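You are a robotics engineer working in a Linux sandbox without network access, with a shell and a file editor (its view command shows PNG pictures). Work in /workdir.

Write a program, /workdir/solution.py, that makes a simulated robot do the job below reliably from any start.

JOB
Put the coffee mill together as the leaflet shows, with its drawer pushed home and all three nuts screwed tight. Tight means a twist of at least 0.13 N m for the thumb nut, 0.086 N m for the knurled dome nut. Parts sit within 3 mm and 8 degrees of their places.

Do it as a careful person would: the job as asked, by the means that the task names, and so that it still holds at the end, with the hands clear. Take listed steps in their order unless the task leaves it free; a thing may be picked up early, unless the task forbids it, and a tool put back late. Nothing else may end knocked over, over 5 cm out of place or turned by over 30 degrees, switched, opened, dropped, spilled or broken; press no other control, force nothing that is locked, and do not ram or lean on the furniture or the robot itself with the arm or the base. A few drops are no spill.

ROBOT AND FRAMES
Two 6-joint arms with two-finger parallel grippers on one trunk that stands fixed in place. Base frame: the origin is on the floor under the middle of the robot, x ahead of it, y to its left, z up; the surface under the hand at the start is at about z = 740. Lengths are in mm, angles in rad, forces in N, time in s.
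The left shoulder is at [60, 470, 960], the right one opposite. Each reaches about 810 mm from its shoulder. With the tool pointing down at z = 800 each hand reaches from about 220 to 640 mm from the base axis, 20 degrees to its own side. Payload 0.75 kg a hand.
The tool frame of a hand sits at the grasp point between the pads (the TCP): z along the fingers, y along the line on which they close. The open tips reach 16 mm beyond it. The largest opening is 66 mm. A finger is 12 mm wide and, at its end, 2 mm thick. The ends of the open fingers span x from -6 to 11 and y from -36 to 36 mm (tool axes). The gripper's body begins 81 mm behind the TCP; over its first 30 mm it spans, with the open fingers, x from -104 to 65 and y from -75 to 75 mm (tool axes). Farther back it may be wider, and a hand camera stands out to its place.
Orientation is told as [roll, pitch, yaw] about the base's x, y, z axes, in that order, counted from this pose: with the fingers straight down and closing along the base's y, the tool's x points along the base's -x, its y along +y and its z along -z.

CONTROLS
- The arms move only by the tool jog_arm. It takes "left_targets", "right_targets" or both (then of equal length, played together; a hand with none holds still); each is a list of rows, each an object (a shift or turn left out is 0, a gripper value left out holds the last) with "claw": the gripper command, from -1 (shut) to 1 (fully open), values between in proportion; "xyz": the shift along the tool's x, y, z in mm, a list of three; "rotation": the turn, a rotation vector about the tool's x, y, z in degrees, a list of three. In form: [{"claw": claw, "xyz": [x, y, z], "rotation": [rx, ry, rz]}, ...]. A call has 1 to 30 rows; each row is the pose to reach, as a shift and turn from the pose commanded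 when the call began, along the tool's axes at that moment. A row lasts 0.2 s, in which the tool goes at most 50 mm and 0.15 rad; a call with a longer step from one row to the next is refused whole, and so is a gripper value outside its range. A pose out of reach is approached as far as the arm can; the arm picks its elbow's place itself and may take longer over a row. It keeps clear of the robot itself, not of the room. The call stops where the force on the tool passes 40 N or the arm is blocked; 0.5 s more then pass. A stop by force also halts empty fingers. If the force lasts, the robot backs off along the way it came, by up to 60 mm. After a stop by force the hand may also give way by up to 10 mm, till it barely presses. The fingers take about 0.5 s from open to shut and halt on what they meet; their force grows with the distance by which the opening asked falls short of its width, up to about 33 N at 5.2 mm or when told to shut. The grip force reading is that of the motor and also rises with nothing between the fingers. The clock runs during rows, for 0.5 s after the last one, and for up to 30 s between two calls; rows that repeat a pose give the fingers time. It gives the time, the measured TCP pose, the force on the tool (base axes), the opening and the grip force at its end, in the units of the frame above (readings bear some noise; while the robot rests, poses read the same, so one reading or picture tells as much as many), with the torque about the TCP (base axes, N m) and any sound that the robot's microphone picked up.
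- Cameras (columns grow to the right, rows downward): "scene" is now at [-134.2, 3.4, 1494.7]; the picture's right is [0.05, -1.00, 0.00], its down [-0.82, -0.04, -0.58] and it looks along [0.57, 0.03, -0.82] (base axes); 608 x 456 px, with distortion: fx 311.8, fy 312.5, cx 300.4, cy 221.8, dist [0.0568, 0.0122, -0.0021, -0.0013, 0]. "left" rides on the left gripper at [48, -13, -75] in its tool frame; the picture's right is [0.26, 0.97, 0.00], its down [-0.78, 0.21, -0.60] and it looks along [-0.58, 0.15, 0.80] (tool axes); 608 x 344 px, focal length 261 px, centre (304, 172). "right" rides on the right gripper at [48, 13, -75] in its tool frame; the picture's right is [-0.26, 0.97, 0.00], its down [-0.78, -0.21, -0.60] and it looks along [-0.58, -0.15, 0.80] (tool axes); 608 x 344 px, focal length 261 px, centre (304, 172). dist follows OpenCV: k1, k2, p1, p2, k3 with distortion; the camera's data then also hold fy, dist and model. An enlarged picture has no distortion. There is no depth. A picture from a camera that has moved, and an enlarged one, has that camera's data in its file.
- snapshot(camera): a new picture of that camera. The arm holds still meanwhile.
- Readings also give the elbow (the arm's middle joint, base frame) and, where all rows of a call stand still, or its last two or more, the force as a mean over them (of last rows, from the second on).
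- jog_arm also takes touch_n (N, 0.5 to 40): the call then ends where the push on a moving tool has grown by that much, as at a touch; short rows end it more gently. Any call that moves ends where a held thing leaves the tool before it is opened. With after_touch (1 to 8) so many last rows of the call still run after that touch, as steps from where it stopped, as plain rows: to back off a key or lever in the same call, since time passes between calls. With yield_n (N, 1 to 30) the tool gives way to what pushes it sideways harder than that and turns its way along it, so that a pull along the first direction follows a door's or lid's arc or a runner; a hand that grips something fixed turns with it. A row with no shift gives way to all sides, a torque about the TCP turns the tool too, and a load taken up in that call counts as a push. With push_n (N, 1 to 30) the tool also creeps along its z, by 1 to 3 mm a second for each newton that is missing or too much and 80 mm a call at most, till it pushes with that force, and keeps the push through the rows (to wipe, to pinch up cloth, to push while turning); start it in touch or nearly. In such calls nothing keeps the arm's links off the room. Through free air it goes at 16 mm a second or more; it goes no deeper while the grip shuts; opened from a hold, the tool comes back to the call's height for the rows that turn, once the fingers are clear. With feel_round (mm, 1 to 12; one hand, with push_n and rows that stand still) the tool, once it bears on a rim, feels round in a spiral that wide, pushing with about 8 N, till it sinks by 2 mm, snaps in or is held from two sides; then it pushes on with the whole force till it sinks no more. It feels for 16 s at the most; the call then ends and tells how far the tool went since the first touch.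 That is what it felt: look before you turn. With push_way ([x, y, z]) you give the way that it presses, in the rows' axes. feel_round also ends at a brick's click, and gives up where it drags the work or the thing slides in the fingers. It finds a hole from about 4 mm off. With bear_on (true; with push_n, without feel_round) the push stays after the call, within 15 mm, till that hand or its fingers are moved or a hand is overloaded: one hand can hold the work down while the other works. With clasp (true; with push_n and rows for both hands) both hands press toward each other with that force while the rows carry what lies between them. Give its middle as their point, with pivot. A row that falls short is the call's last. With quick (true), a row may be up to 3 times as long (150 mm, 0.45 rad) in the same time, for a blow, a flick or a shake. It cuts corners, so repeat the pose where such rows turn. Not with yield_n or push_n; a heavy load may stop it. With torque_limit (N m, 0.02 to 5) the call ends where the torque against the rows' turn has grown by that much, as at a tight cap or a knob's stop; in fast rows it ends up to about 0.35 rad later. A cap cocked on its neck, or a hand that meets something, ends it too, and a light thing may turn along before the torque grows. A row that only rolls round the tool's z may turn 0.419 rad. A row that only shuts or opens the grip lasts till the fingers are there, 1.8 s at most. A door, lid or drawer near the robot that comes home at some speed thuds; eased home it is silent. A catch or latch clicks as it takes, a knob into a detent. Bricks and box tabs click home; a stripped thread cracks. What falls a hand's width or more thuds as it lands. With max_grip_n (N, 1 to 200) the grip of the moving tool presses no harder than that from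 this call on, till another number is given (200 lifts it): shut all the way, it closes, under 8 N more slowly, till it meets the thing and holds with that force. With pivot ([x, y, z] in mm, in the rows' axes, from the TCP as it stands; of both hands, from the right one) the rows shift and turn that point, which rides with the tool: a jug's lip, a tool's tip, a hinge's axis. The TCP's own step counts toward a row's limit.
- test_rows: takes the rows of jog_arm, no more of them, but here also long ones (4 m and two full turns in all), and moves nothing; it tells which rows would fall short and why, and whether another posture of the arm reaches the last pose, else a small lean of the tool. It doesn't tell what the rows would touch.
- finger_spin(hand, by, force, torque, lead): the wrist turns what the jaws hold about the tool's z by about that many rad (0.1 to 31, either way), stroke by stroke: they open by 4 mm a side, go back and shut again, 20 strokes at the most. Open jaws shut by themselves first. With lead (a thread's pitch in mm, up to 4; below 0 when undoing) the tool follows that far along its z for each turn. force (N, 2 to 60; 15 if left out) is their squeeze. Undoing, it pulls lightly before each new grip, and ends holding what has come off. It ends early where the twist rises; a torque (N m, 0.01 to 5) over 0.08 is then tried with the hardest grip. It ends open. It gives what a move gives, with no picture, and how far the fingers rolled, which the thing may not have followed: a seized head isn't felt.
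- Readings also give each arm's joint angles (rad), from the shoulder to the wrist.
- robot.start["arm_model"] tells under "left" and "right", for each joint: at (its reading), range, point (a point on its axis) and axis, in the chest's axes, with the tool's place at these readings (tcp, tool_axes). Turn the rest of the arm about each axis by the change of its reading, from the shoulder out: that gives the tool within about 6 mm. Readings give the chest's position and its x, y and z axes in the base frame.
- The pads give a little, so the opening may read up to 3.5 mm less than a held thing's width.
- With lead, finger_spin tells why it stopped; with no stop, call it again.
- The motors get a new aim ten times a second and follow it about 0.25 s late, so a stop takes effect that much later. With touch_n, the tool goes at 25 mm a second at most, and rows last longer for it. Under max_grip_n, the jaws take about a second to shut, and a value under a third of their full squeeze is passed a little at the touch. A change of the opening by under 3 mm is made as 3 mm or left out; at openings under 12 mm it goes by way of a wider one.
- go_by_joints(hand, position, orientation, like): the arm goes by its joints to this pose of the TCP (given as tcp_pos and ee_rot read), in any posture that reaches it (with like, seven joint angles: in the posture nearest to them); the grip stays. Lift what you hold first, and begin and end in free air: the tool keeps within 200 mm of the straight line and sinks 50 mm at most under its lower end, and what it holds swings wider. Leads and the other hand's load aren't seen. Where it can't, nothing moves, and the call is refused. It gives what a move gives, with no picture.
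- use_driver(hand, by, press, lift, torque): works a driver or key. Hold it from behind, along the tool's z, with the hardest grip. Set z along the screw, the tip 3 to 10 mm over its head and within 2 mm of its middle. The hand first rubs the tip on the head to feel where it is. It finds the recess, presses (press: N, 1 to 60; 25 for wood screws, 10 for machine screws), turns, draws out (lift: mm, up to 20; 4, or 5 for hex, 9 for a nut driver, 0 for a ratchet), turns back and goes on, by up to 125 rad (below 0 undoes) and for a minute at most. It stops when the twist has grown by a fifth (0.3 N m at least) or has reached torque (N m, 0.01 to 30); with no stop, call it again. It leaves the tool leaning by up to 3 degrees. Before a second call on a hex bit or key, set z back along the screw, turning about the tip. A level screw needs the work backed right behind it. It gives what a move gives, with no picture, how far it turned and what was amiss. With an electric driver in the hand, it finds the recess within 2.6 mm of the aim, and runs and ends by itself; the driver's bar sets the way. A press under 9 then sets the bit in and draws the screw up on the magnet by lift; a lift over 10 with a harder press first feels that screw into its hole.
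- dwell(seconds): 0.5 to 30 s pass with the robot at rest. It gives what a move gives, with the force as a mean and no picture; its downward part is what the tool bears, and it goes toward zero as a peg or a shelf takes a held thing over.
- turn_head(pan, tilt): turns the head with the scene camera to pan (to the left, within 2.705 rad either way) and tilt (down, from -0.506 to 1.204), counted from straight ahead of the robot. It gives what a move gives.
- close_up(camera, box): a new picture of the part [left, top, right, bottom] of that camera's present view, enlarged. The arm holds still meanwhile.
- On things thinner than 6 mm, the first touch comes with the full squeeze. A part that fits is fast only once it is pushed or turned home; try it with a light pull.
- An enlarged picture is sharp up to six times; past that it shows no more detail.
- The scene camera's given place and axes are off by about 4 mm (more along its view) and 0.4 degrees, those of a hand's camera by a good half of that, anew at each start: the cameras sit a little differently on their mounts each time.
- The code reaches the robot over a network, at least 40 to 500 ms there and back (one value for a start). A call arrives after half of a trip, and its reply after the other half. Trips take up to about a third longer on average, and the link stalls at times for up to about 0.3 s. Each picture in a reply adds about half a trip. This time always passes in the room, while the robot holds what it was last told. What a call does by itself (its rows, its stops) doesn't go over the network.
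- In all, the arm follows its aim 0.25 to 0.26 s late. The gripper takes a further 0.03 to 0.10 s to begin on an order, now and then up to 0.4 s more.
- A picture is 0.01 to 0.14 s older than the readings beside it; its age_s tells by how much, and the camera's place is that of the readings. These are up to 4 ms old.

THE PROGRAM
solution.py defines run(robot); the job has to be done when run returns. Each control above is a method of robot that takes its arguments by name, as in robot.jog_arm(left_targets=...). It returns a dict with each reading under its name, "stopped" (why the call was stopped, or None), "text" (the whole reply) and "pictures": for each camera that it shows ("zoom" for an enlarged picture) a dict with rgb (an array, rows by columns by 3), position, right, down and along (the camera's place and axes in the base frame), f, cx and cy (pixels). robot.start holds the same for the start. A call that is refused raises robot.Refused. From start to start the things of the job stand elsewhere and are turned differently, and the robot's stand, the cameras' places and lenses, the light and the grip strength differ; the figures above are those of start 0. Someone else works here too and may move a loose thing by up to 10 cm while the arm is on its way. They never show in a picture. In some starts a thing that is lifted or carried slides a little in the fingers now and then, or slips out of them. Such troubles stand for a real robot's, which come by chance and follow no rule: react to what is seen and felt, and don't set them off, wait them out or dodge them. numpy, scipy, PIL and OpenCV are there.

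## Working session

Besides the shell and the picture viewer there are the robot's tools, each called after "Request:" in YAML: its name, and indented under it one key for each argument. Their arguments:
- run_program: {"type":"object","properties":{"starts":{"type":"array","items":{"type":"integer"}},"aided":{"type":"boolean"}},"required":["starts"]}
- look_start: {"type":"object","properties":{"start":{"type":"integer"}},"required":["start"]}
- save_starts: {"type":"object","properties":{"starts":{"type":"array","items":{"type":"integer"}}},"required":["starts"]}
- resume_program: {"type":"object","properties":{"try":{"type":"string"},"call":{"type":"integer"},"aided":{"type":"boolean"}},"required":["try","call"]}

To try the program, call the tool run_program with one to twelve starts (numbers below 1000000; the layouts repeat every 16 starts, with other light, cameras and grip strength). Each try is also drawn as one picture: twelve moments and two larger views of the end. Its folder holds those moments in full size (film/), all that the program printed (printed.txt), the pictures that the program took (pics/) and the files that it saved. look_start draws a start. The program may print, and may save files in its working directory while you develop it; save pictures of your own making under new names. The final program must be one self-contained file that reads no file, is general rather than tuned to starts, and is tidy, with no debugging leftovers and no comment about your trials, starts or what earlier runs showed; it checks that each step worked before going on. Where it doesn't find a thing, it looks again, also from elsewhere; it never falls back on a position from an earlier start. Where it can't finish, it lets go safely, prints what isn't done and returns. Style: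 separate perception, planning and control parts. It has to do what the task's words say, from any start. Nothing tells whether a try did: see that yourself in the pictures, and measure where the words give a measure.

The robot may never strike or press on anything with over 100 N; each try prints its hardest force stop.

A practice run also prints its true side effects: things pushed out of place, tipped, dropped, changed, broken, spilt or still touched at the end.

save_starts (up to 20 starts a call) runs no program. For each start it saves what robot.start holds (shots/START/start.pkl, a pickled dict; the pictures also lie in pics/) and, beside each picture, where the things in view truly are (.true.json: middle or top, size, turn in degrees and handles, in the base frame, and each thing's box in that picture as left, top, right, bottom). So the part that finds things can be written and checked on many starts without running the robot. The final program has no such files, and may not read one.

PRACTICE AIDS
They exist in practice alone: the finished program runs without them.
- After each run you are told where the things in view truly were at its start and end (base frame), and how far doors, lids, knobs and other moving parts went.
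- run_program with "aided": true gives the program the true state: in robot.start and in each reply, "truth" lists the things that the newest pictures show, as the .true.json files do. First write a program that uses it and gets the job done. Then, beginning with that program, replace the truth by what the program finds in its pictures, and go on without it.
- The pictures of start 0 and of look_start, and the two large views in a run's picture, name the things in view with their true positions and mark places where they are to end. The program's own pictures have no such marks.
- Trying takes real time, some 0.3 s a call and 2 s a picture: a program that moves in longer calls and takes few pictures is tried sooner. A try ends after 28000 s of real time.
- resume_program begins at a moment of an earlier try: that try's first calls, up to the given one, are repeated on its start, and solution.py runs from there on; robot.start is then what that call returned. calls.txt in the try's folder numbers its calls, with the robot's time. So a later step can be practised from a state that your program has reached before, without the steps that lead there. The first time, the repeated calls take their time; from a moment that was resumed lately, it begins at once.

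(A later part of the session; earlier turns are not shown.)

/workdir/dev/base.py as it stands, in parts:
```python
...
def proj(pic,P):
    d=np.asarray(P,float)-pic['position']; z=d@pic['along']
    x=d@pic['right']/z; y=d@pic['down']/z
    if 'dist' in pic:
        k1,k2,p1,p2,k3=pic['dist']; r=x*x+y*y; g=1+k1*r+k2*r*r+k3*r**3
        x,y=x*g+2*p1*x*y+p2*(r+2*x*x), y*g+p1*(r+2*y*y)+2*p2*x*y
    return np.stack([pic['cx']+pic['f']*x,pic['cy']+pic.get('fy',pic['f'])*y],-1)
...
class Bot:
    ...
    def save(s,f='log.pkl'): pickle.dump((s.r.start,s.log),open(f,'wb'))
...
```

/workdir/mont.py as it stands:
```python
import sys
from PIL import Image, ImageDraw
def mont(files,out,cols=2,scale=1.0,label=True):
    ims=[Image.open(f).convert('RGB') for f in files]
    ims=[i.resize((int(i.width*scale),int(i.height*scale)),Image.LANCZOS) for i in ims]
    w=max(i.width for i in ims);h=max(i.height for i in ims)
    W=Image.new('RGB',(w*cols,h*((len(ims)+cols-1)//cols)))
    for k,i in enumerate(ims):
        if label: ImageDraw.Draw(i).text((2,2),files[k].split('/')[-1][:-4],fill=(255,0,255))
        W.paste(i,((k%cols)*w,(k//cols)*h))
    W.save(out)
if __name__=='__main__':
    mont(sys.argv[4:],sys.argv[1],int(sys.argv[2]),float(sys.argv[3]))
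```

View /workdir/pics/a.png

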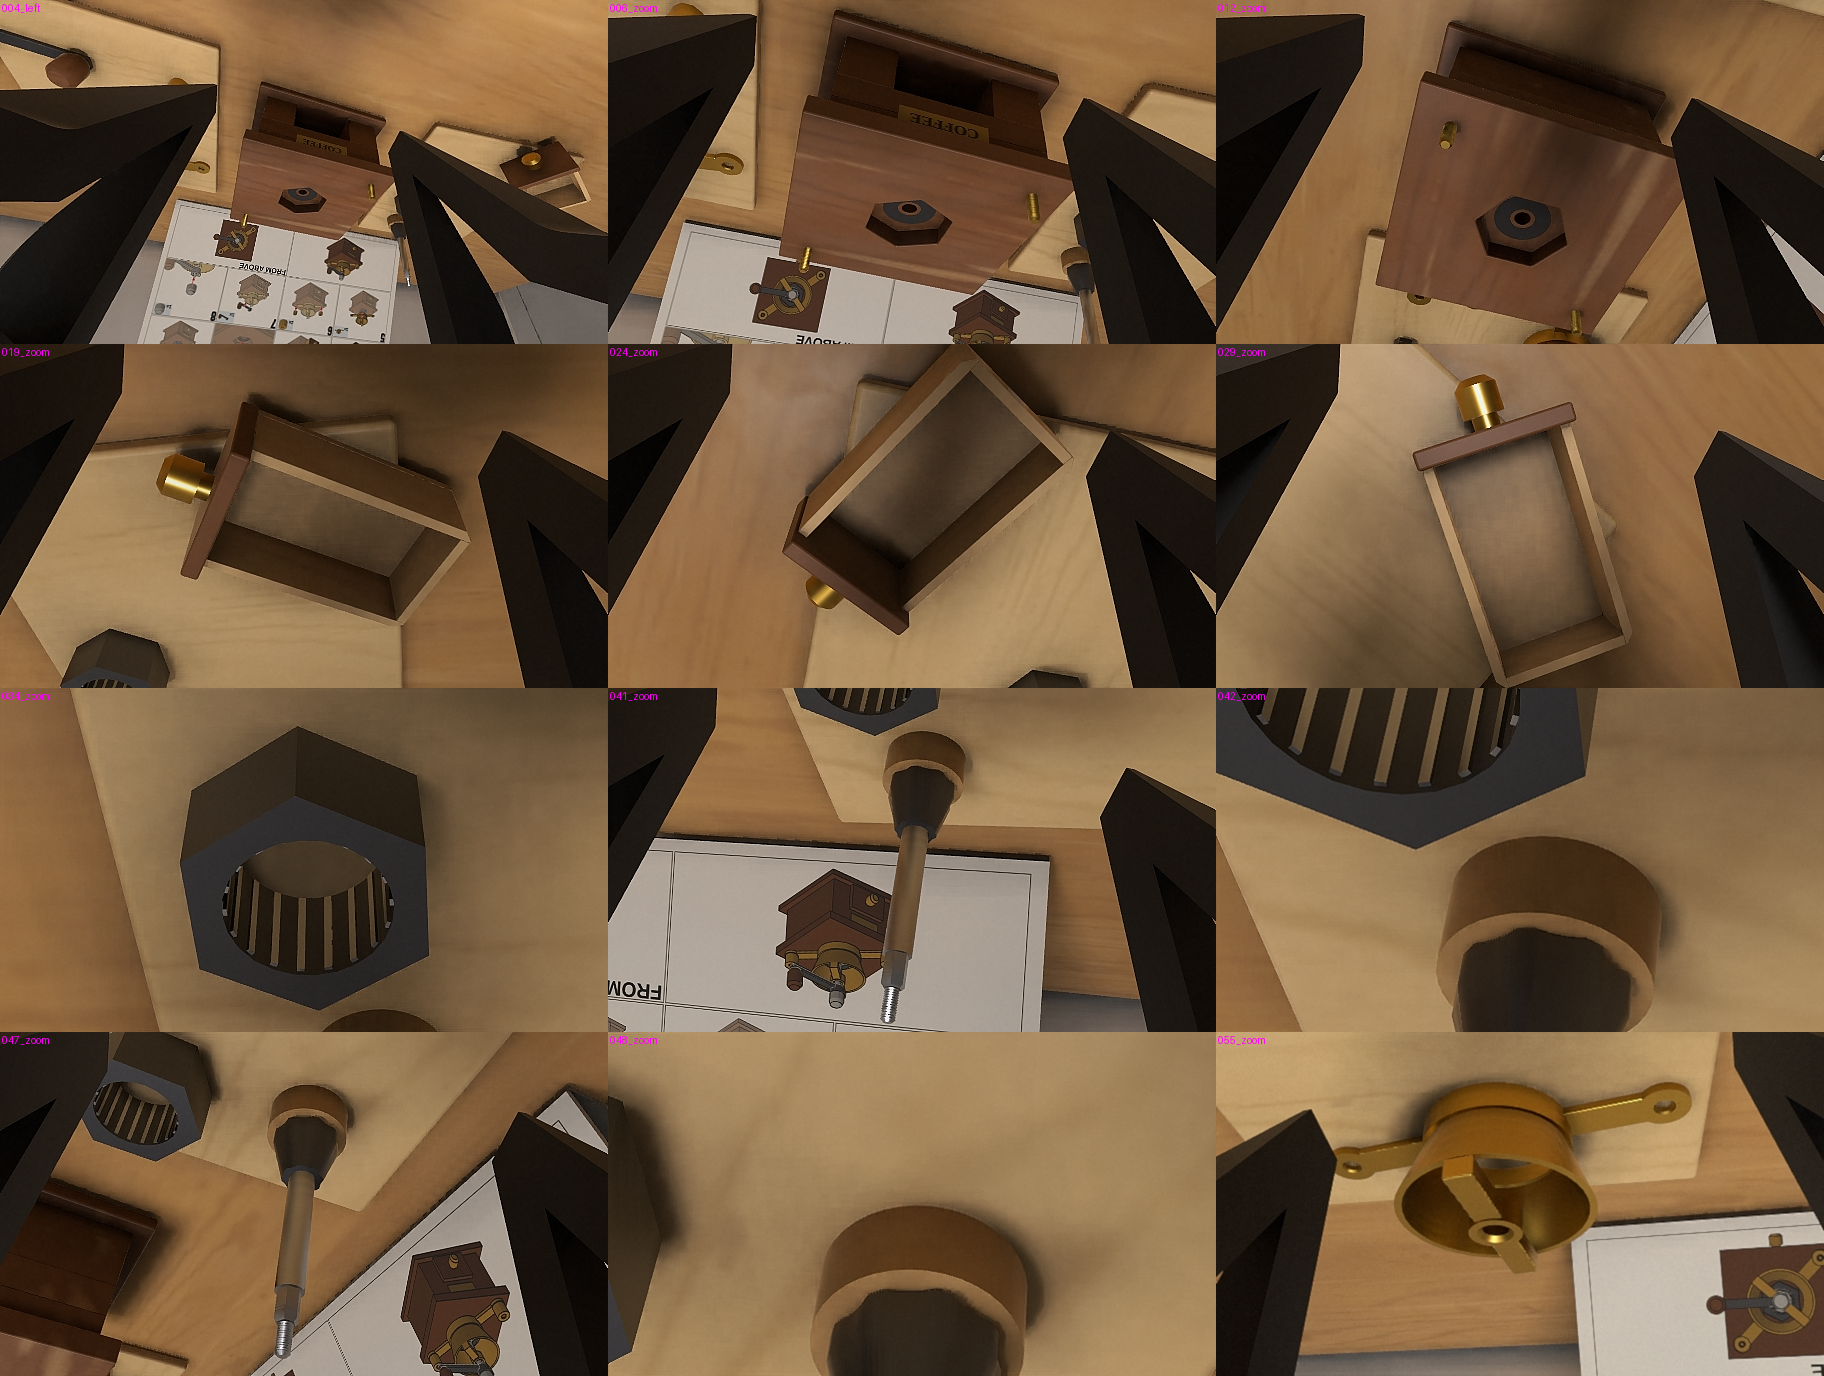

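View /workdir/pics/b.png

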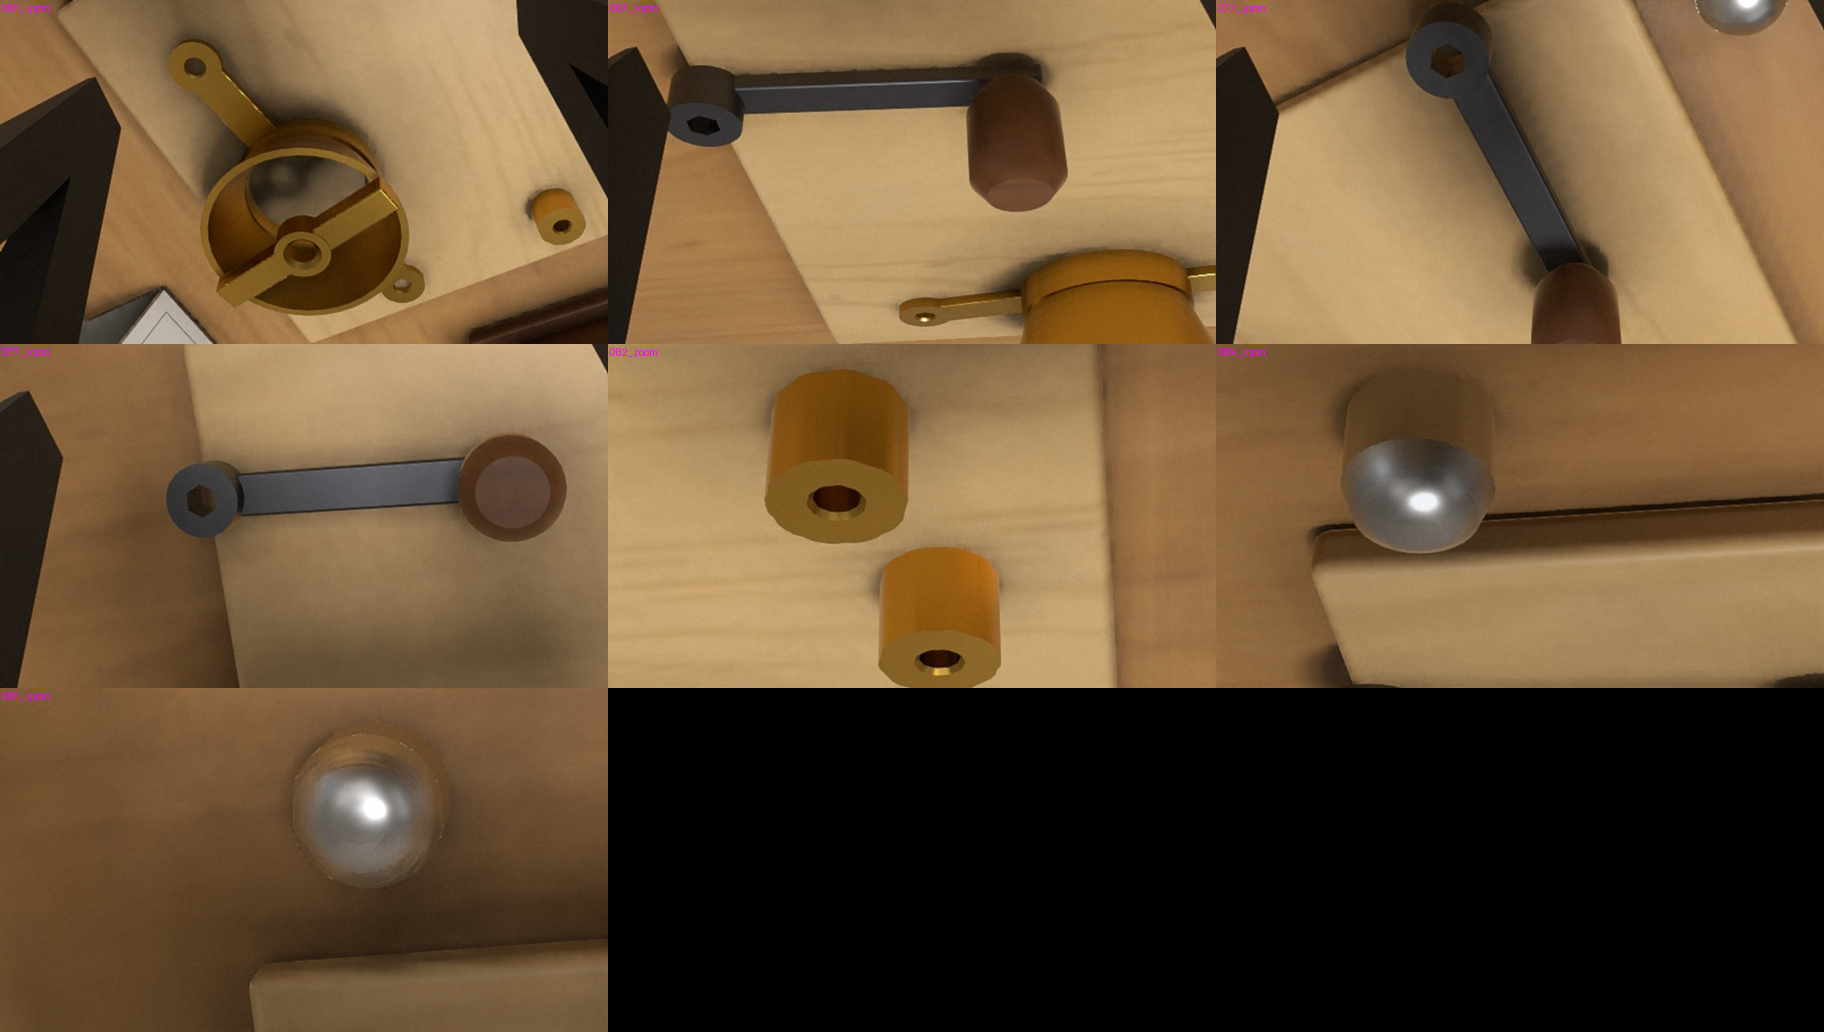

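```bash
mkdir -p /workdir/src && cd /workdir
cat > src/a_geometry.py <<'EOF'
import cv2
import numpy as np
from scipy.spatial.transform import Rotation

# =============================================================================
# Geometry. Lengths are in mm; a pose is a 4 x 4 matrix.
# =============================================================================

X, Y, Z = np.eye(3)
TOOL_DOWN = np.diag([-1.0, 1.0, -1.0, 1.0])


def unit(v):
    v = np.asarray(v, float)
    return v / np.maximum(np.linalg.norm(v, axis=-1, keepdims=True), 1e-12)


def length(v):
    return float(np.linalg.norm(v))


def pose_of(axes, origin):
    pose = np.eye(4)
    pose[:3, :3], pose[:3, 3] = axes, origin
    return pose


def shift(x, y=None, z=None):
    return pose_of(np.eye(3), x if y is None else (x, y, z))


def spin(rotvec, about=(0.0, 0.0, 0.0)):
    """A turn by a rotation vector (rad) about a point."""
    axes = Rotation.from_rotvec(rotvec).as_matrix()
    return pose_of(axes, np.asarray(about) - axes @ about)


def turn(axis, degrees, about=(0.0, 0.0, 0.0)):
    return spin(unit(axis) * np.radians(degrees), about)


def inverse(pose):
    return pose_of(pose[:3, :3].T, -pose[:3, :3].T @ pose[:3, 3])


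def apply(pose, points):
    return np.asarray(points, float) @ pose[:3, :3].T + pose[:3, 3]


def rotvec_of(pose):
    return Rotation.from_matrix(pose[:3, :3]).as_rotvec()


def gap(start, end):
    """Shift and rotation vector, in base axes, that lead from one pose to another."""
    return np.r_[end[:3, 3] - start[:3, 3], rotvec_of(end @ inverse(start))]


def moved(pose, step):
    """The pose after a step as gap() gives it."""
    return shift(step[:3]) @ spin(step[3:], pose[:3, 3]) @ pose


def between(start, end, share):
    return moved(start, gap(start, end) * share)


def degrees_between(a, b):
    return float(np.degrees(np.arccos(np.clip(unit(a) @ unit(b), -1.0, 1.0))))


def wrap(degrees, period=360.0):
    return (degrees + period / 2) % period - period / 2


def heading(v):
    return float(np.degrees(np.arctan2(v[1], v[0])))


def yaw_of(pose):
    return float(np.degrees(np.arctan2(pose[1, 0] - pose[0, 1], pose[0, 0] + pose[1, 1])))


def tilt_of(pose):
    return degrees_between(pose[:3, 2], Z)


def upright(x, y, z, yaw=0.0):
    return shift(x, y, z) @ turn(Z, yaw)


def cross_matrix(v):
    return np.array([[0.0, -v[2], v[1]], [v[2], 0.0, -v[0]], [-v[1], v[0], 0.0]])


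class Mesh:
    """A body made of flat four-sided faces, joined from lofts."""

    CREASE = np.cos(np.radians(33.0))

    def __init__(self, *lofts):
        corners, faces, edges, sides = [], [], [], []
        first_corner = first_face = 0
        for rings in lofts:
            count, n = rings.shape[:2]
            ring, k = np.meshgrid(np.arange(count - 1), np.arange(n), indexing="ij")
            low, low_next = ring * n + k, ring * n + (k + 1) % n
            faces.append(np.stack([low, low_next, low_next + n, low + n], -1).reshape(-1, 4) + first_corner)
            along = np.stack([low, low + n], -1), np.stack([ring * n + (k - 1) % n, low], -1)
            around = np.stack([low, low_next], -1), np.stack([(ring - 1) % (count - 1) * n + k, low], -1)
            for ends, neighbours in (along, around):
                edges.append(ends.reshape(-1, 2) + first_corner)
                sides.append(neighbours.reshape(-1, 2) + first_face)
            corners.append(rings.reshape(-1, 3))
            first_corner += count * n
            first_face += (count - 1) * n
        self.corners = np.concatenate(corners)
        self.faces = self.corners[np.concatenate(faces)]
        self.normals = unit(np.cross(self.faces[:, 2] - self.faces[:, 0], self.faces[:, 3] - self.faces[:, 1]))
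        self.offsets = np.einsum("ij,ij->i", self.normals, self.faces.mean(1))
        self.edges, self.sides = np.concatenate(edges), np.concatenate(sides)
        self.real = np.linalg.norm(np.diff(self.corners[self.edges], axis=1)[:, 0], axis=1) > 0.05
        self.crease = np.einsum("ij,ij->i", *self.normals[self.sides.T]) < self.CREASE
        self.middle = (self.corners.min(0) + self.corners.max(0)) / 2
        self.radius = float(np.linalg.norm(self.corners - self.middle, axis=1).max())

    def outline(self, eye):
        """The numbers of the edges that show as lines from a point, if nothing is in front."""
        one, other = (self.normals @ eye > self.offsets)[self.sides.T]
        return np.flatnonzero(self.real & ((one != other) | (self.crease & one)))

    def hides(self, eye, points, slack=0.4):
        """Which of the points lie behind this body, seen from a point."""
        hidden = np.zeros(len(points), bool)
        rays = points - eye
        reach = np.linalg.norm(rays, axis=1)
        rays = rays / reach[:, None]
        centre = self.middle - eye
        near = np.flatnonzero(centre @ centre - (rays @ centre) ** 2 < self.radius ** 2)
        front = self.normals @ eye > self.offsets
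        if len(near) == 0 or not front.any():
            return hidden
        faces = self.faces[front] - eye
        walls = np.cross(faces, np.roll(faces, -1, 1)).astype(np.float32)
        close = rays[near].astype(np.float32)
        inside = close @ walls[:, 0].T <= 0
        for k in (1, 2, 3):
            inside &= close @ walls[:, k].T <= 0
        ray, face = np.nonzero(inside)
        normals = self.normals[front][face]
        facing = np.minimum(np.einsum("ij,ij->i", normals, rays[near[ray]]), -1e-9)
        depth = (self.offsets[front][face] - normals @ eye) / facing
        hidden[near[ray[(depth > 0) & (depth < reach[near[ray]] - slack)]]] = True
        return hidden


def circle(radius, z, n=24, phase=0.0):
    angles = np.radians(phase) + np.arange(n) * 2 * np.pi / n
    return np.stack([radius * np.cos(angles), radius * np.sin(angles), np.full(n, z)], 1)


def polygon(across, sides, z, angles, phase=0.0):
    """Points at these angles on a regular polygon that has a flat facing the angle phase."""
    off = np.radians(wrap(np.asarray(angles, float) - phase, 360.0 / sides))
    radius = across / 2 / np.cos(off)
    angles = np.radians(angles)
    return np.stack([radius * np.cos(angles), radius * np.sin(angles), np.full(len(angles), z)], 1)


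def rectangle(xs, ys, z):
    return np.array([[xs[0], ys[0], z], [xs[1], ys[0], z], [xs[1], ys[1], z], [xs[0], ys[1], z]], float)


def capped(*rings):
    """A loft through rings, listed upwards on the outside, and closed at both ends."""
    ends = [ring.mean(0) + (ring - ring.mean(0)) * 1e-4 for ring in (rings[0], rings[-1])]
    return np.array([ends[0], *rings, ends[1]])


def looped(*rings):
    """A loft through rings, up the outside and down the inside."""
    return np.array([*rings, rings[0]])


def block(xs, ys, zs):
    return capped(rectangle(xs, ys, zs[0]), rectangle(xs, ys, zs[1]))


def lathe(profile, n=24, hollow=False):
    rings = [circle(radius, z, n) for radius, z in profile]
    return looped(*rings) if hollow else capped(*rings)
EOF
cat > src/c_fit.py <<'EOF'

# =============================================================================
# Perception: fitting the shapes to the edges in pictures.
# =============================================================================


class View:
    """A picture without distortion, with its camera's pose."""

    def __init__(self, picture):
        self.rgb = np.asarray(picture["rgb"])
        self.size = np.array(self.rgb.shape[1::-1])
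        self.focal = float(picture["f"])
        self.centre = np.array([picture["cx"], picture["cy"]], float) - 0.5
        axes = np.stack([picture["right"], picture["down"], picture["along"]], 1)
        self.pose = pose_of(Rotation.from_matrix(axes).as_matrix(), picture["position"])
        self.screens = []
        self._slopes = {}

    @property
    def eye(self):
        return self.pose[:3, 3]

    def project(self, points):
        local = apply(inverse(self.pose), points)
        return self.centre + self.focal * local[..., :2] / np.maximum(local[..., 2:], 1.0)

    def rays(self, pixels):
        flat = (np.asarray(pixels, float) - self.centre) / self.focal
        return unit(np.concatenate([flat, np.ones_like(flat[..., :1])], -1) @ self.pose[:3, :3].T)

    def on_level(self, pixels, z):
        rays = self.rays(pixels)
        return self.eye + rays * (z - self.eye[2]) / rays[..., 2:]

    def holds(self, pixels, border=2):
        return np.all((pixels >= border) & (pixels <= self.size - 1 - border), axis=-1)

    def slopes(self, blur):
        """The relative change of each colour per pixel, to the right and downwards."""
        if blur not in self._slopes:
            light = cv2.GaussianBlur(np.log(self.rgb.astype(np.float32) + 25.0), (0, 0), blur)
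            self._slopes[blur] = [cv2.Scharr(light, -1, *way) * (blur / 13.0) for way in ((1, 0), (0, 1))]
        return self._slopes[blur]

    def hidden(self, points, bodies):
        hidden = np.zeros(len(points), bool)
        for mesh, pose in bodies:
            back, rest = inverse(pose), np.flatnonzero(~hidden)
            hidden[rest] = mesh.hides(apply(back, self.eye), apply(back, points[rest]))
        return hidden


class Outline:
    """Evenly spaced points on the lines that some bodies show in a view."""

    def __init__(self, view, bodies, screens=(), spacing=5.0, most=700):
        ends, owners, numbers = [], [], []
        for k, (mesh, pose) in enumerate(bodies):
            edges = mesh.outline(apply(inverse(pose), view.eye))
            ends.append(apply(pose, mesh.corners[mesh.edges[edges]]))
            owners.append(np.full(len(edges), k))
            numbers.append(edges)
        ends, owners, numbers = np.concatenate(ends), np.concatenate(owners), np.concatenate(numbers)
        ahead = ((ends - view.eye) @ view.pose[:3, 2]).min(1) > 5.0
        spans = np.linalg.norm(np.diff(view.project(ends), axis=1)[:, 0], axis=1)
        total = np.r_[0.0, np.cumsum(np.minimum(spans, 2000.0) * ahead)]
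        marks = np.arange(spacing / 2, total[-1], max(spacing, total[-1] / (4 * most)))
        edge = np.searchsorted(total, marks, side="right") - 1
        share = (marks - total[edge]) / (total[edge + 1] - total[edge])
        ways = ends[edge, 1] - ends[edge, 0]
        points = ends[edge, 0] + ways * share[:, None]
        keep = np.flatnonzero(view.holds(view.project(points), 3))
        keep = keep[::1 + len(keep) // (2 * most)]
        keep = keep[~view.hidden(points[keep], [*view.screens, *screens, *bodies])]
        self.view, self.points = view, points[keep]
        self.owners, self.edges, self.shares = owners[edge[keep]], numbers[edge[keep]], share[keep]
        self.pixels = view.project(self.points)
        along = unit(view.project(self.points + unit(ways[keep]) * 0.1) - self.pixels)
        self.normals = along[:, ::-1] * [1.0, -1.0]

    def __len__(self):
        return len(self.points)

    def contrast(self, reach, blur):
        """How strong an edge along the line is at each pixel's step across it."""
        steps = np.arange(-reach, reach + 1)
        spots = (self.pixels[:, None] + self.normals[:, None] * steps[:, None]).astype(np.float32)
        side = (self.normals[:, None, ::-1] * [1.5, -1.5]).astype(np.float32)
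        dx, dy = (sum(cv2.remap(slope, spots + k * side, None, cv2.INTER_LINEAR) for k in (-1, 0, 1)) / 3
                  for slope in self.view.slopes(blur))
        nx, ny = self.normals.T[:, :, None, None]
        return np.linalg.norm(dx * nx + dy * ny, axis=2), np.linalg.norm(dy * nx - dx * ny, axis=2)

    def edges_near(self, reach, blur=1.0, count=4):
        """For each point the offsets and weights of the strongest edges within reach."""
        across, along = self.contrast(reach + 1, blur)
        before, here, after = across[:, :-2], across[:, 1:-1], across[:, 2:]
        clear = np.maximum(here - 1.5 * along[:, 1:-1] - EDGE_FLOOR, 0.0) * ((here > before) & (here >= after))
        fine = 0.5 * (before - after) / np.minimum(before - 2 * here + after, -1e-9)
        best = np.argsort(-clear, axis=1)[:, :count]
        clear = np.take_along_axis(clear, best, 1)
        return best - reach + np.clip(np.take_along_axis(fine, best, 1), -0.5, 0.5), clear / (clear + EDGE_HALF)

    def leverage(self, origin):
        """How far each point moves across its line, in pixels, per step of the bodies."""
        axes = self.view.pose[:3, :3]
        local = (self.points - self.view.eye) @ axes
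        depth = local[:, 2:]
        slant = -(self.normals * local[:, :2]).sum(1, keepdims=True) / depth
        push = (self.view.focal / depth * np.hstack([self.normals, slant])) @ axes.T
        return np.hstack([push, np.cross(self.points - origin, push)])


EDGE_FLOOR = 0.012
EDGE_HALF = 0.06


def doubt(mm, degrees, lever=(0.0, 0.0, 0.0)):
    """The covariance of a pose that may shift, and turn about a point at lever from its origin."""
    spread = np.diag(np.r_[np.ones(3) * mm, np.radians(np.ones(3) * degrees)])
    spread[:3, 3:] = cross_matrix(np.asarray(lever, float)) @ spread[3:, 3:]
    return spread @ spread.T


class Fit:
    """A pose, with the share of its outline that lies on edges and what doubt is left."""

    def __init__(self, pose, score=0.0, count=0, covariance=None):
        self.pose, self.score, self.count, self.covariance = pose, score, count, covariance


def fit_pose(views, shape, start, covariance, prior=None, screens=(), reaches=(12, 8, 5, 3, 3)):
    """Moves a shape, a list of meshes with their poses in it, onto the edges in the views."""
    prior = start if prior is None else prior
    stiffness = np.linalg.inv(covariance)
    pose, score, count, normal = start, 0.0, 0, stiffness
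    for reach in reaches:
        bodies = [(mesh, pose @ place) for mesh, place in shape]
        outlines = [line for line in (Outline(view, bodies, screens) for view in views) if len(line)]
        count = sum(map(len, outlines))
        if count < 12:
            return Fit(pose, 0.0, count, covariance)
        found = [line.edges_near(reach, 1.0 if reach < 10 else 1.6) for line in outlines]
        offsets, strengths = (np.concatenate(part) for part in zip(*found))
        leverage = np.concatenate([line.leverage(pose[:3, 3]) for line in outlines])
        step, strain = np.zeros(6), gap(prior, pose)
        for width in np.geomspace(reach / 1.5, max(0.6, reach / 6), 6):
            misses = offsets - (leverage @ step)[:, None]
            weights = strengths * np.exp(-0.5 * (misses / width) ** 2)
            weights = weights / (weights.sum(1, keepdims=True) + 0.15)
            weights = weights * (0.25 / (width ** 2 + 0.3))
            normal = leverage.T @ (leverage * weights.sum(1, keepdims=True)) + stiffness
            step = np.linalg.solve(normal, leverage.T @ (weights * offsets).sum(1) - stiffness @ strain)
        misses = offsets - (leverage @ step)[:, None]
        score = float((strengths * np.exp(-0.5 * (misses / 1.0) ** 2)).max(1).mean())
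        pose = moved(pose, step)
    return Fit(pose, score, count, np.linalg.inv(normal))


class EdgeMap:
    """A view's edges, sorted by direction and widened, to slide outlines over."""

    DIRECTIONS = 12

    def __init__(self, view, shrink=2):
        self.view, self.shrink = view, shrink
        dx, dy = view.slopes(1.0 if shrink < 3 else 1.6)
        xx, yy, xy = (cv2.GaussianBlur((a * b).sum(2), (0, 0), 1.0) for a, b in ((dx, dx), (dy, dy), (dx, dy)))
        strength = np.maximum(np.hypot(xx - yy, 2 * xy) ** 0.5 - 1.5 * EDGE_FLOOR, 0.0)
        strength, angle = strength / (strength + EDGE_HALF), 0.5 * np.arctan2(2 * xy, xx - yy)
        self.layers = []
        for k in range(self.DIRECTIONS):
            layer = strength * np.cos(angle - np.pi * k / self.DIRECTIONS) ** 12
            layer = cv2.GaussianBlur(cv2.dilate(layer, np.ones((3, 3), np.uint8)), (0, 0), 0.6 * shrink)
            self.layers.append(layer[::shrink, ::shrink])
        self.layers = np.array(self.layers, np.float32)

    def slide(self, outline, reach):
        """The outline's mean match for every shift within reach pixels, and those shifts."""
        n = int(np.ceil(reach / self.shrink))
        height, width = self.layers.shape[1:]
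        angles = np.arctan2(outline.normals[:, 1], outline.normals[:, 0])
        layers = np.round(angles * self.DIRECTIONS / np.pi).astype(int) % self.DIRECTIONS
        total = np.zeros((2 * n + 1, 2 * n + 1), np.float32)
        for layer, (x, y) in zip(layers, np.round(outline.pixels / self.shrink).astype(int)):
            left, top, right, bottom = max(x - n, 0), max(y - n, 0), min(x + n + 1, width), min(y + n + 1, height)
            total[top - y + n:bottom - y + n, left - x + n:right - x + n] += self.layers[layer, top:bottom, left:right]
        return total / max(len(outline), 1), np.arange(-n, n + 1) * self.shrink

    def best_shifts(self, outline, reach, count=1):
        total, shifts = self.slide(outline, reach)
        rows, columns = np.nonzero(total >= cv2.dilate(total, np.ones((5, 5), np.uint8)))
        order = np.argsort(-total[rows, columns])[:count]
        return [(float(total[rows[k], columns[k]]), np.array([shifts[columns[k]], shifts[rows[k]]])) for k in order]
EOF
cat > dev/viz.py <<'EOF'
import json, glob, pickle, sys, time
from PIL import Image
exec(open('/workdir/src/a_geometry.py').read()); exec(open('/workdir/src/c_fit.py').read())
np.set_printoptions(precision=2,suppress=True,linewidth=200)
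def load(path):
    path=path[:-4] if path.endswith('.png') else path
    d=json.load(open(path+'.json')); d['rgb']=np.array(Image.open(path+'.png').convert('RGB')); return View(d)
def draw(view,bodies,screens=(),scale=2,gamma=0.7,spacing=3,img=None,col=(0,255,0)):
    if img is None:
        img=(255*(view.rgb/255.)**gamma).astype(np.uint8); img=cv2.resize(img,None,fx=scale,fy=scale,interpolation=cv2.INTER_CUBIC)
    if bodies:
        o=Outline(view,bodies,screens,spacing=spacing,most=3000)
        for p in o.pixels: 
            x,y=np.round((p+.5)*scale-.5).astype(int); img[y:y+(2 if scale>1.6 else 1),x:x+(2 if scale>1.6 else 1)]=col
    return img
def sheet(imgs,out,cols=2):
    h=max(i.shape[0] for i in imgs); w=max(i.shape[1] for i in imgs)
    W=np.zeros((h*((len(imgs)+cols-1)//cols),w*cols,3),np.uint8)
    for k,i in enumerate(imgs): W[(k//cols)*h:(k//cols)*h+i.shape[0],(k%cols)*w:(k%cols)*w+i.shape[1]]=i
    Image.fromarray(W).save(out)
I4=np.eye(4)
def coarse(view,mesh,T,reach=80,cov=None,rolls=(-3,0,3),scales=(1,)):
    em=EdgeMap(view,2); c=apply(T,mesh.middle); cands=[]
    for r in rolls:
      for s in scales:
        T1=shift((c-view.eye)*(s-1))@turn(c-view.eye,r,c)@T
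        o=Outline(view,[(mesh,T1)],spacing=6,most=250)
        for sc,d in em.best_shifts(o,reach,2):
            p=view.project(c); a,b=view.rays(p),view.rays(p+d)
            cands.append((sc,spin(np.cross(a,b),view.eye)@T1))
    cands.sort(key=lambda a:-a[0])
    if cov is None: cov=doubt(8,4,view.eye-T[:3,3])+doubt(2,1)
    fs=[fit_pose([view],[(mesh,I4)],t,cov,prior=T) for _,t in cands[:3]]
    return max(fs,key=lambda f:f.score)
def fit_params(build,P,free,views,poses,covs=None,reaches=(8,6,4,3,3,2),priors=None,sig=3.0,verbose=True):
    """joint fit of shape parameters and one pose per view"""
    P=dict(P); poses=list(poses); P0=dict(P); priors=priors or list(poses); n=len(free)
    for reach in reaches:
        m=build(P); D=[]
        for k in free:
            Q=dict(P); Q[k]+=0.01; D.append((build(Q).corners-m.corners)/0.01)
        D=np.array(D); rows=[]; offs=[]; strs=[]
        N=n+6*len(views); K=np.zeros((N,N)); st=np.zeros(N)
        K[:n,:n]=np.eye(n)/sig**2; st[:n]=[P[k]-P0[k] for k in free]
        for i,(v,T) in enumerate(zip(views,poses)):
            o=Outline(v,[(m,T)],spacing=2.5,most=2000); of,s=o.edges_near(reach); L=o.leverage(T[:3,3])
            e=m.edges[o.edges]; dp=D[:,e[:,0]]*(1-o.shares)[None,:,None]+D[:,e[:,1]]*o.shares[None,:,None]
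            J=np.zeros((len(o),N)); J[:,:n]=np.einsum('kni,ni->nk',dp@T[:3,:3].T,L[:,:3]); J[:,n+6*i:n+6*i+6]=L
            rows.append(J);offs.append(of);strs.append(s)
            K[n+6*i:n+6*i+6,n+6*i:n+6*i+6]=np.linalg.inv(covs[i] if covs else doubt(10,5)); st[n+6*i:n+6*i+6]=gap(priors[i],T)
        J=np.concatenate(rows);of=np.concatenate(offs);s=np.concatenate(strs); x=np.zeros(N)
        for w in np.geomspace(reach/1.5,max(.6,reach/6),8):
            mi=of-(J@x)[:,None]; W=s*np.exp(-.5*(mi/w)**2); W=W/(W.sum(1,keepdims=True)+.15)*(0.25/(w*w+.3))
            H=J.T@(J*W.sum(1,keepdims=True))+K; x=np.linalg.solve(H,J.T@(W*of).sum(1)-K@st)
        for j,k in enumerate(free): P[k]+=x[j]
        poses=[moved(T,x[n+6*i:n+6*i+6]) for i,T in enumerate(poses)]
    C=np.linalg.inv(H)
    if verbose: print(' '.join(f'{k}={P[k]:.2f}({C[j,j]**.5:.2f})' for j,k in enumerate(free)), '| score %.2f'%(s*np.exp(-.5*mi**2)).max(1).mean())
    return P,poses
EOF
cat > dev/fitbox.py <<'EOF'
exec(open('/workdir/dev/viz.py').read())
def build(p):
    ang=[15,30,45,90,135,150,165,195,210,225,270,315,330,345]
    ang=[30,45,90,135,150,210,225,270,315,330]
    sq=lambda a,z: polygon(a,4,z,ang); hx=lambda a,z: polygon(a,6,z,ang)
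    b=p['bev']; W=140
    top=capped(sq(W-2*b,p['zu']),sq(W,p['zu']+b),sq(W,p['zt']-b),sq(W-2*b,p['zt']),hx(p['hex'],p['zt']),hx(p['hex'],p['zp']))
    base=capped(sq(W,0),sq(W,p['zb']-b),sq(W-2*b,p['zb']))
    B=p['body']/2; o=p['open']/2
    walls=[block((-B,-o),(-B,B),(p['zb'],p['zo'])),block((o,B),(-B,B),(p['zb'],p['zo'])),block((-o,o),(B-10,B),(p['zb'],p['zo'])),block((-B,B),(-B,B),(p['zo'],p['zu']-3))]
    studs=[apply(shift(s*p['stud'],s*p['stud'],0),lathe([(p['sr'],p['zt']),(p['sr'],p['zs']-1),(p['sr']-1,p['zs'])],16)) for s in (1,-1)]
    disc=lathe([(p['rd'],p['zp']),(p['rd'],p['zp']+.1),(p['rb'],p['zp']+.1),(p['rb'],p['zp']),],24,True)
    bush=lathe([(p['rb'],p['zp']),(p['rb'],p['zp']+.1),(p['rh'],p['zp']+.1),(p['rh'],p['zp']),],24,True)
    label=block((-p['lw'],p['lw']),(-B-.3,-B),(p['l0'],p['l1']))
    return Mesh(top,base,*walls,*studs,disc,bush,label)
P=dict(bev=.5,zu=80,zt=88,hex=45.5,zp=78,zb=10,body=120,open=54,zo=45,stud=53,sr=3,zs=103,rd=15,rb=6.5,rh=4,lw=22,l0=52,l1=66)
if __name__=='__main__':
    R='/workdir/runs/'
    views=[load(R+'003_start0/pics/009_zoom'),load(R+'005_start6/pics/006_zoom'),load(R+'005_start6/pics/012_zoom'),load(R+'005_start6/pics/004_left')]
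    Ts=[upright(440,120,740,-164)]+[upright(520,8,740,-92)]*3
    m=build(P); t=time.time()
    fs=[coarse(v,m,T) for v,T in zip(views,Ts)]; print(time.time()-t)
    for f,T in zip(fs,Ts): print(f.score,f.count,gap(T,f.pose)*[1,1,1,57.3,57.3,57.3])
    P,poses=fit_params(build,P,[k for k in P],views,[f.pose for f in fs],reaches=(12,12,8,8,6,4,3,3,2))
    for f,T in zip(poses,Ts): print(gap(T,f)*[1,1,1,57.3,57.3,57.3])
    m=build(P)
    sheet([draw(v,[(m,T)],scale=1.5) for v,T in zip(views,poses)],'/workdir/pics/a.png')
EOF
python3 dev/fitbox.py
```

```text
0.8857815265655518
0.5362600218868246 607 [ 5.07 -4.06 -8.83  0.2  -0.35  0.2 ]
0.5176137645727756 448 [-2.19  0.15  3.33  1.37 -0.44 -0.88]
0.4839347785339003 458 [-2.98  5.59  1.24  0.35 -0.38 -1.1 ]
0.5730425737592317 496 [-2.51 -0.12  3.34  1.36 -0.35 -1.  ]
bev=-0.04(0.04) zu=75.07(0.21) zt=86.12(0.21) hex=45.90(0.13) zp=74.53(0.22) zb=9.11(0.16) body=119.99(0.13) open=58.47(0.35) zo=42.47(0.22) stud=52.11(0.08) sr=2.77(0.08) zs=102.61(0.30) rd=16.15(0.09) rb=4.39(0.10) rh=4.36(0.14) lw=25.06(0.21) l0=54.22(0.30) l1=66.00(3.00) | score 0.70
[ 2.76 -4.38 -5.31 -0.09  0.03  0.16]
[-3.07 -0.13  5.3   1.09 -0.21 -1.12]
[-3.29  5.73  2.7   0.57 -0.02 -1.24]
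[-2.75 -0.08  5.08  1.16 -0.22 -1.09]
```

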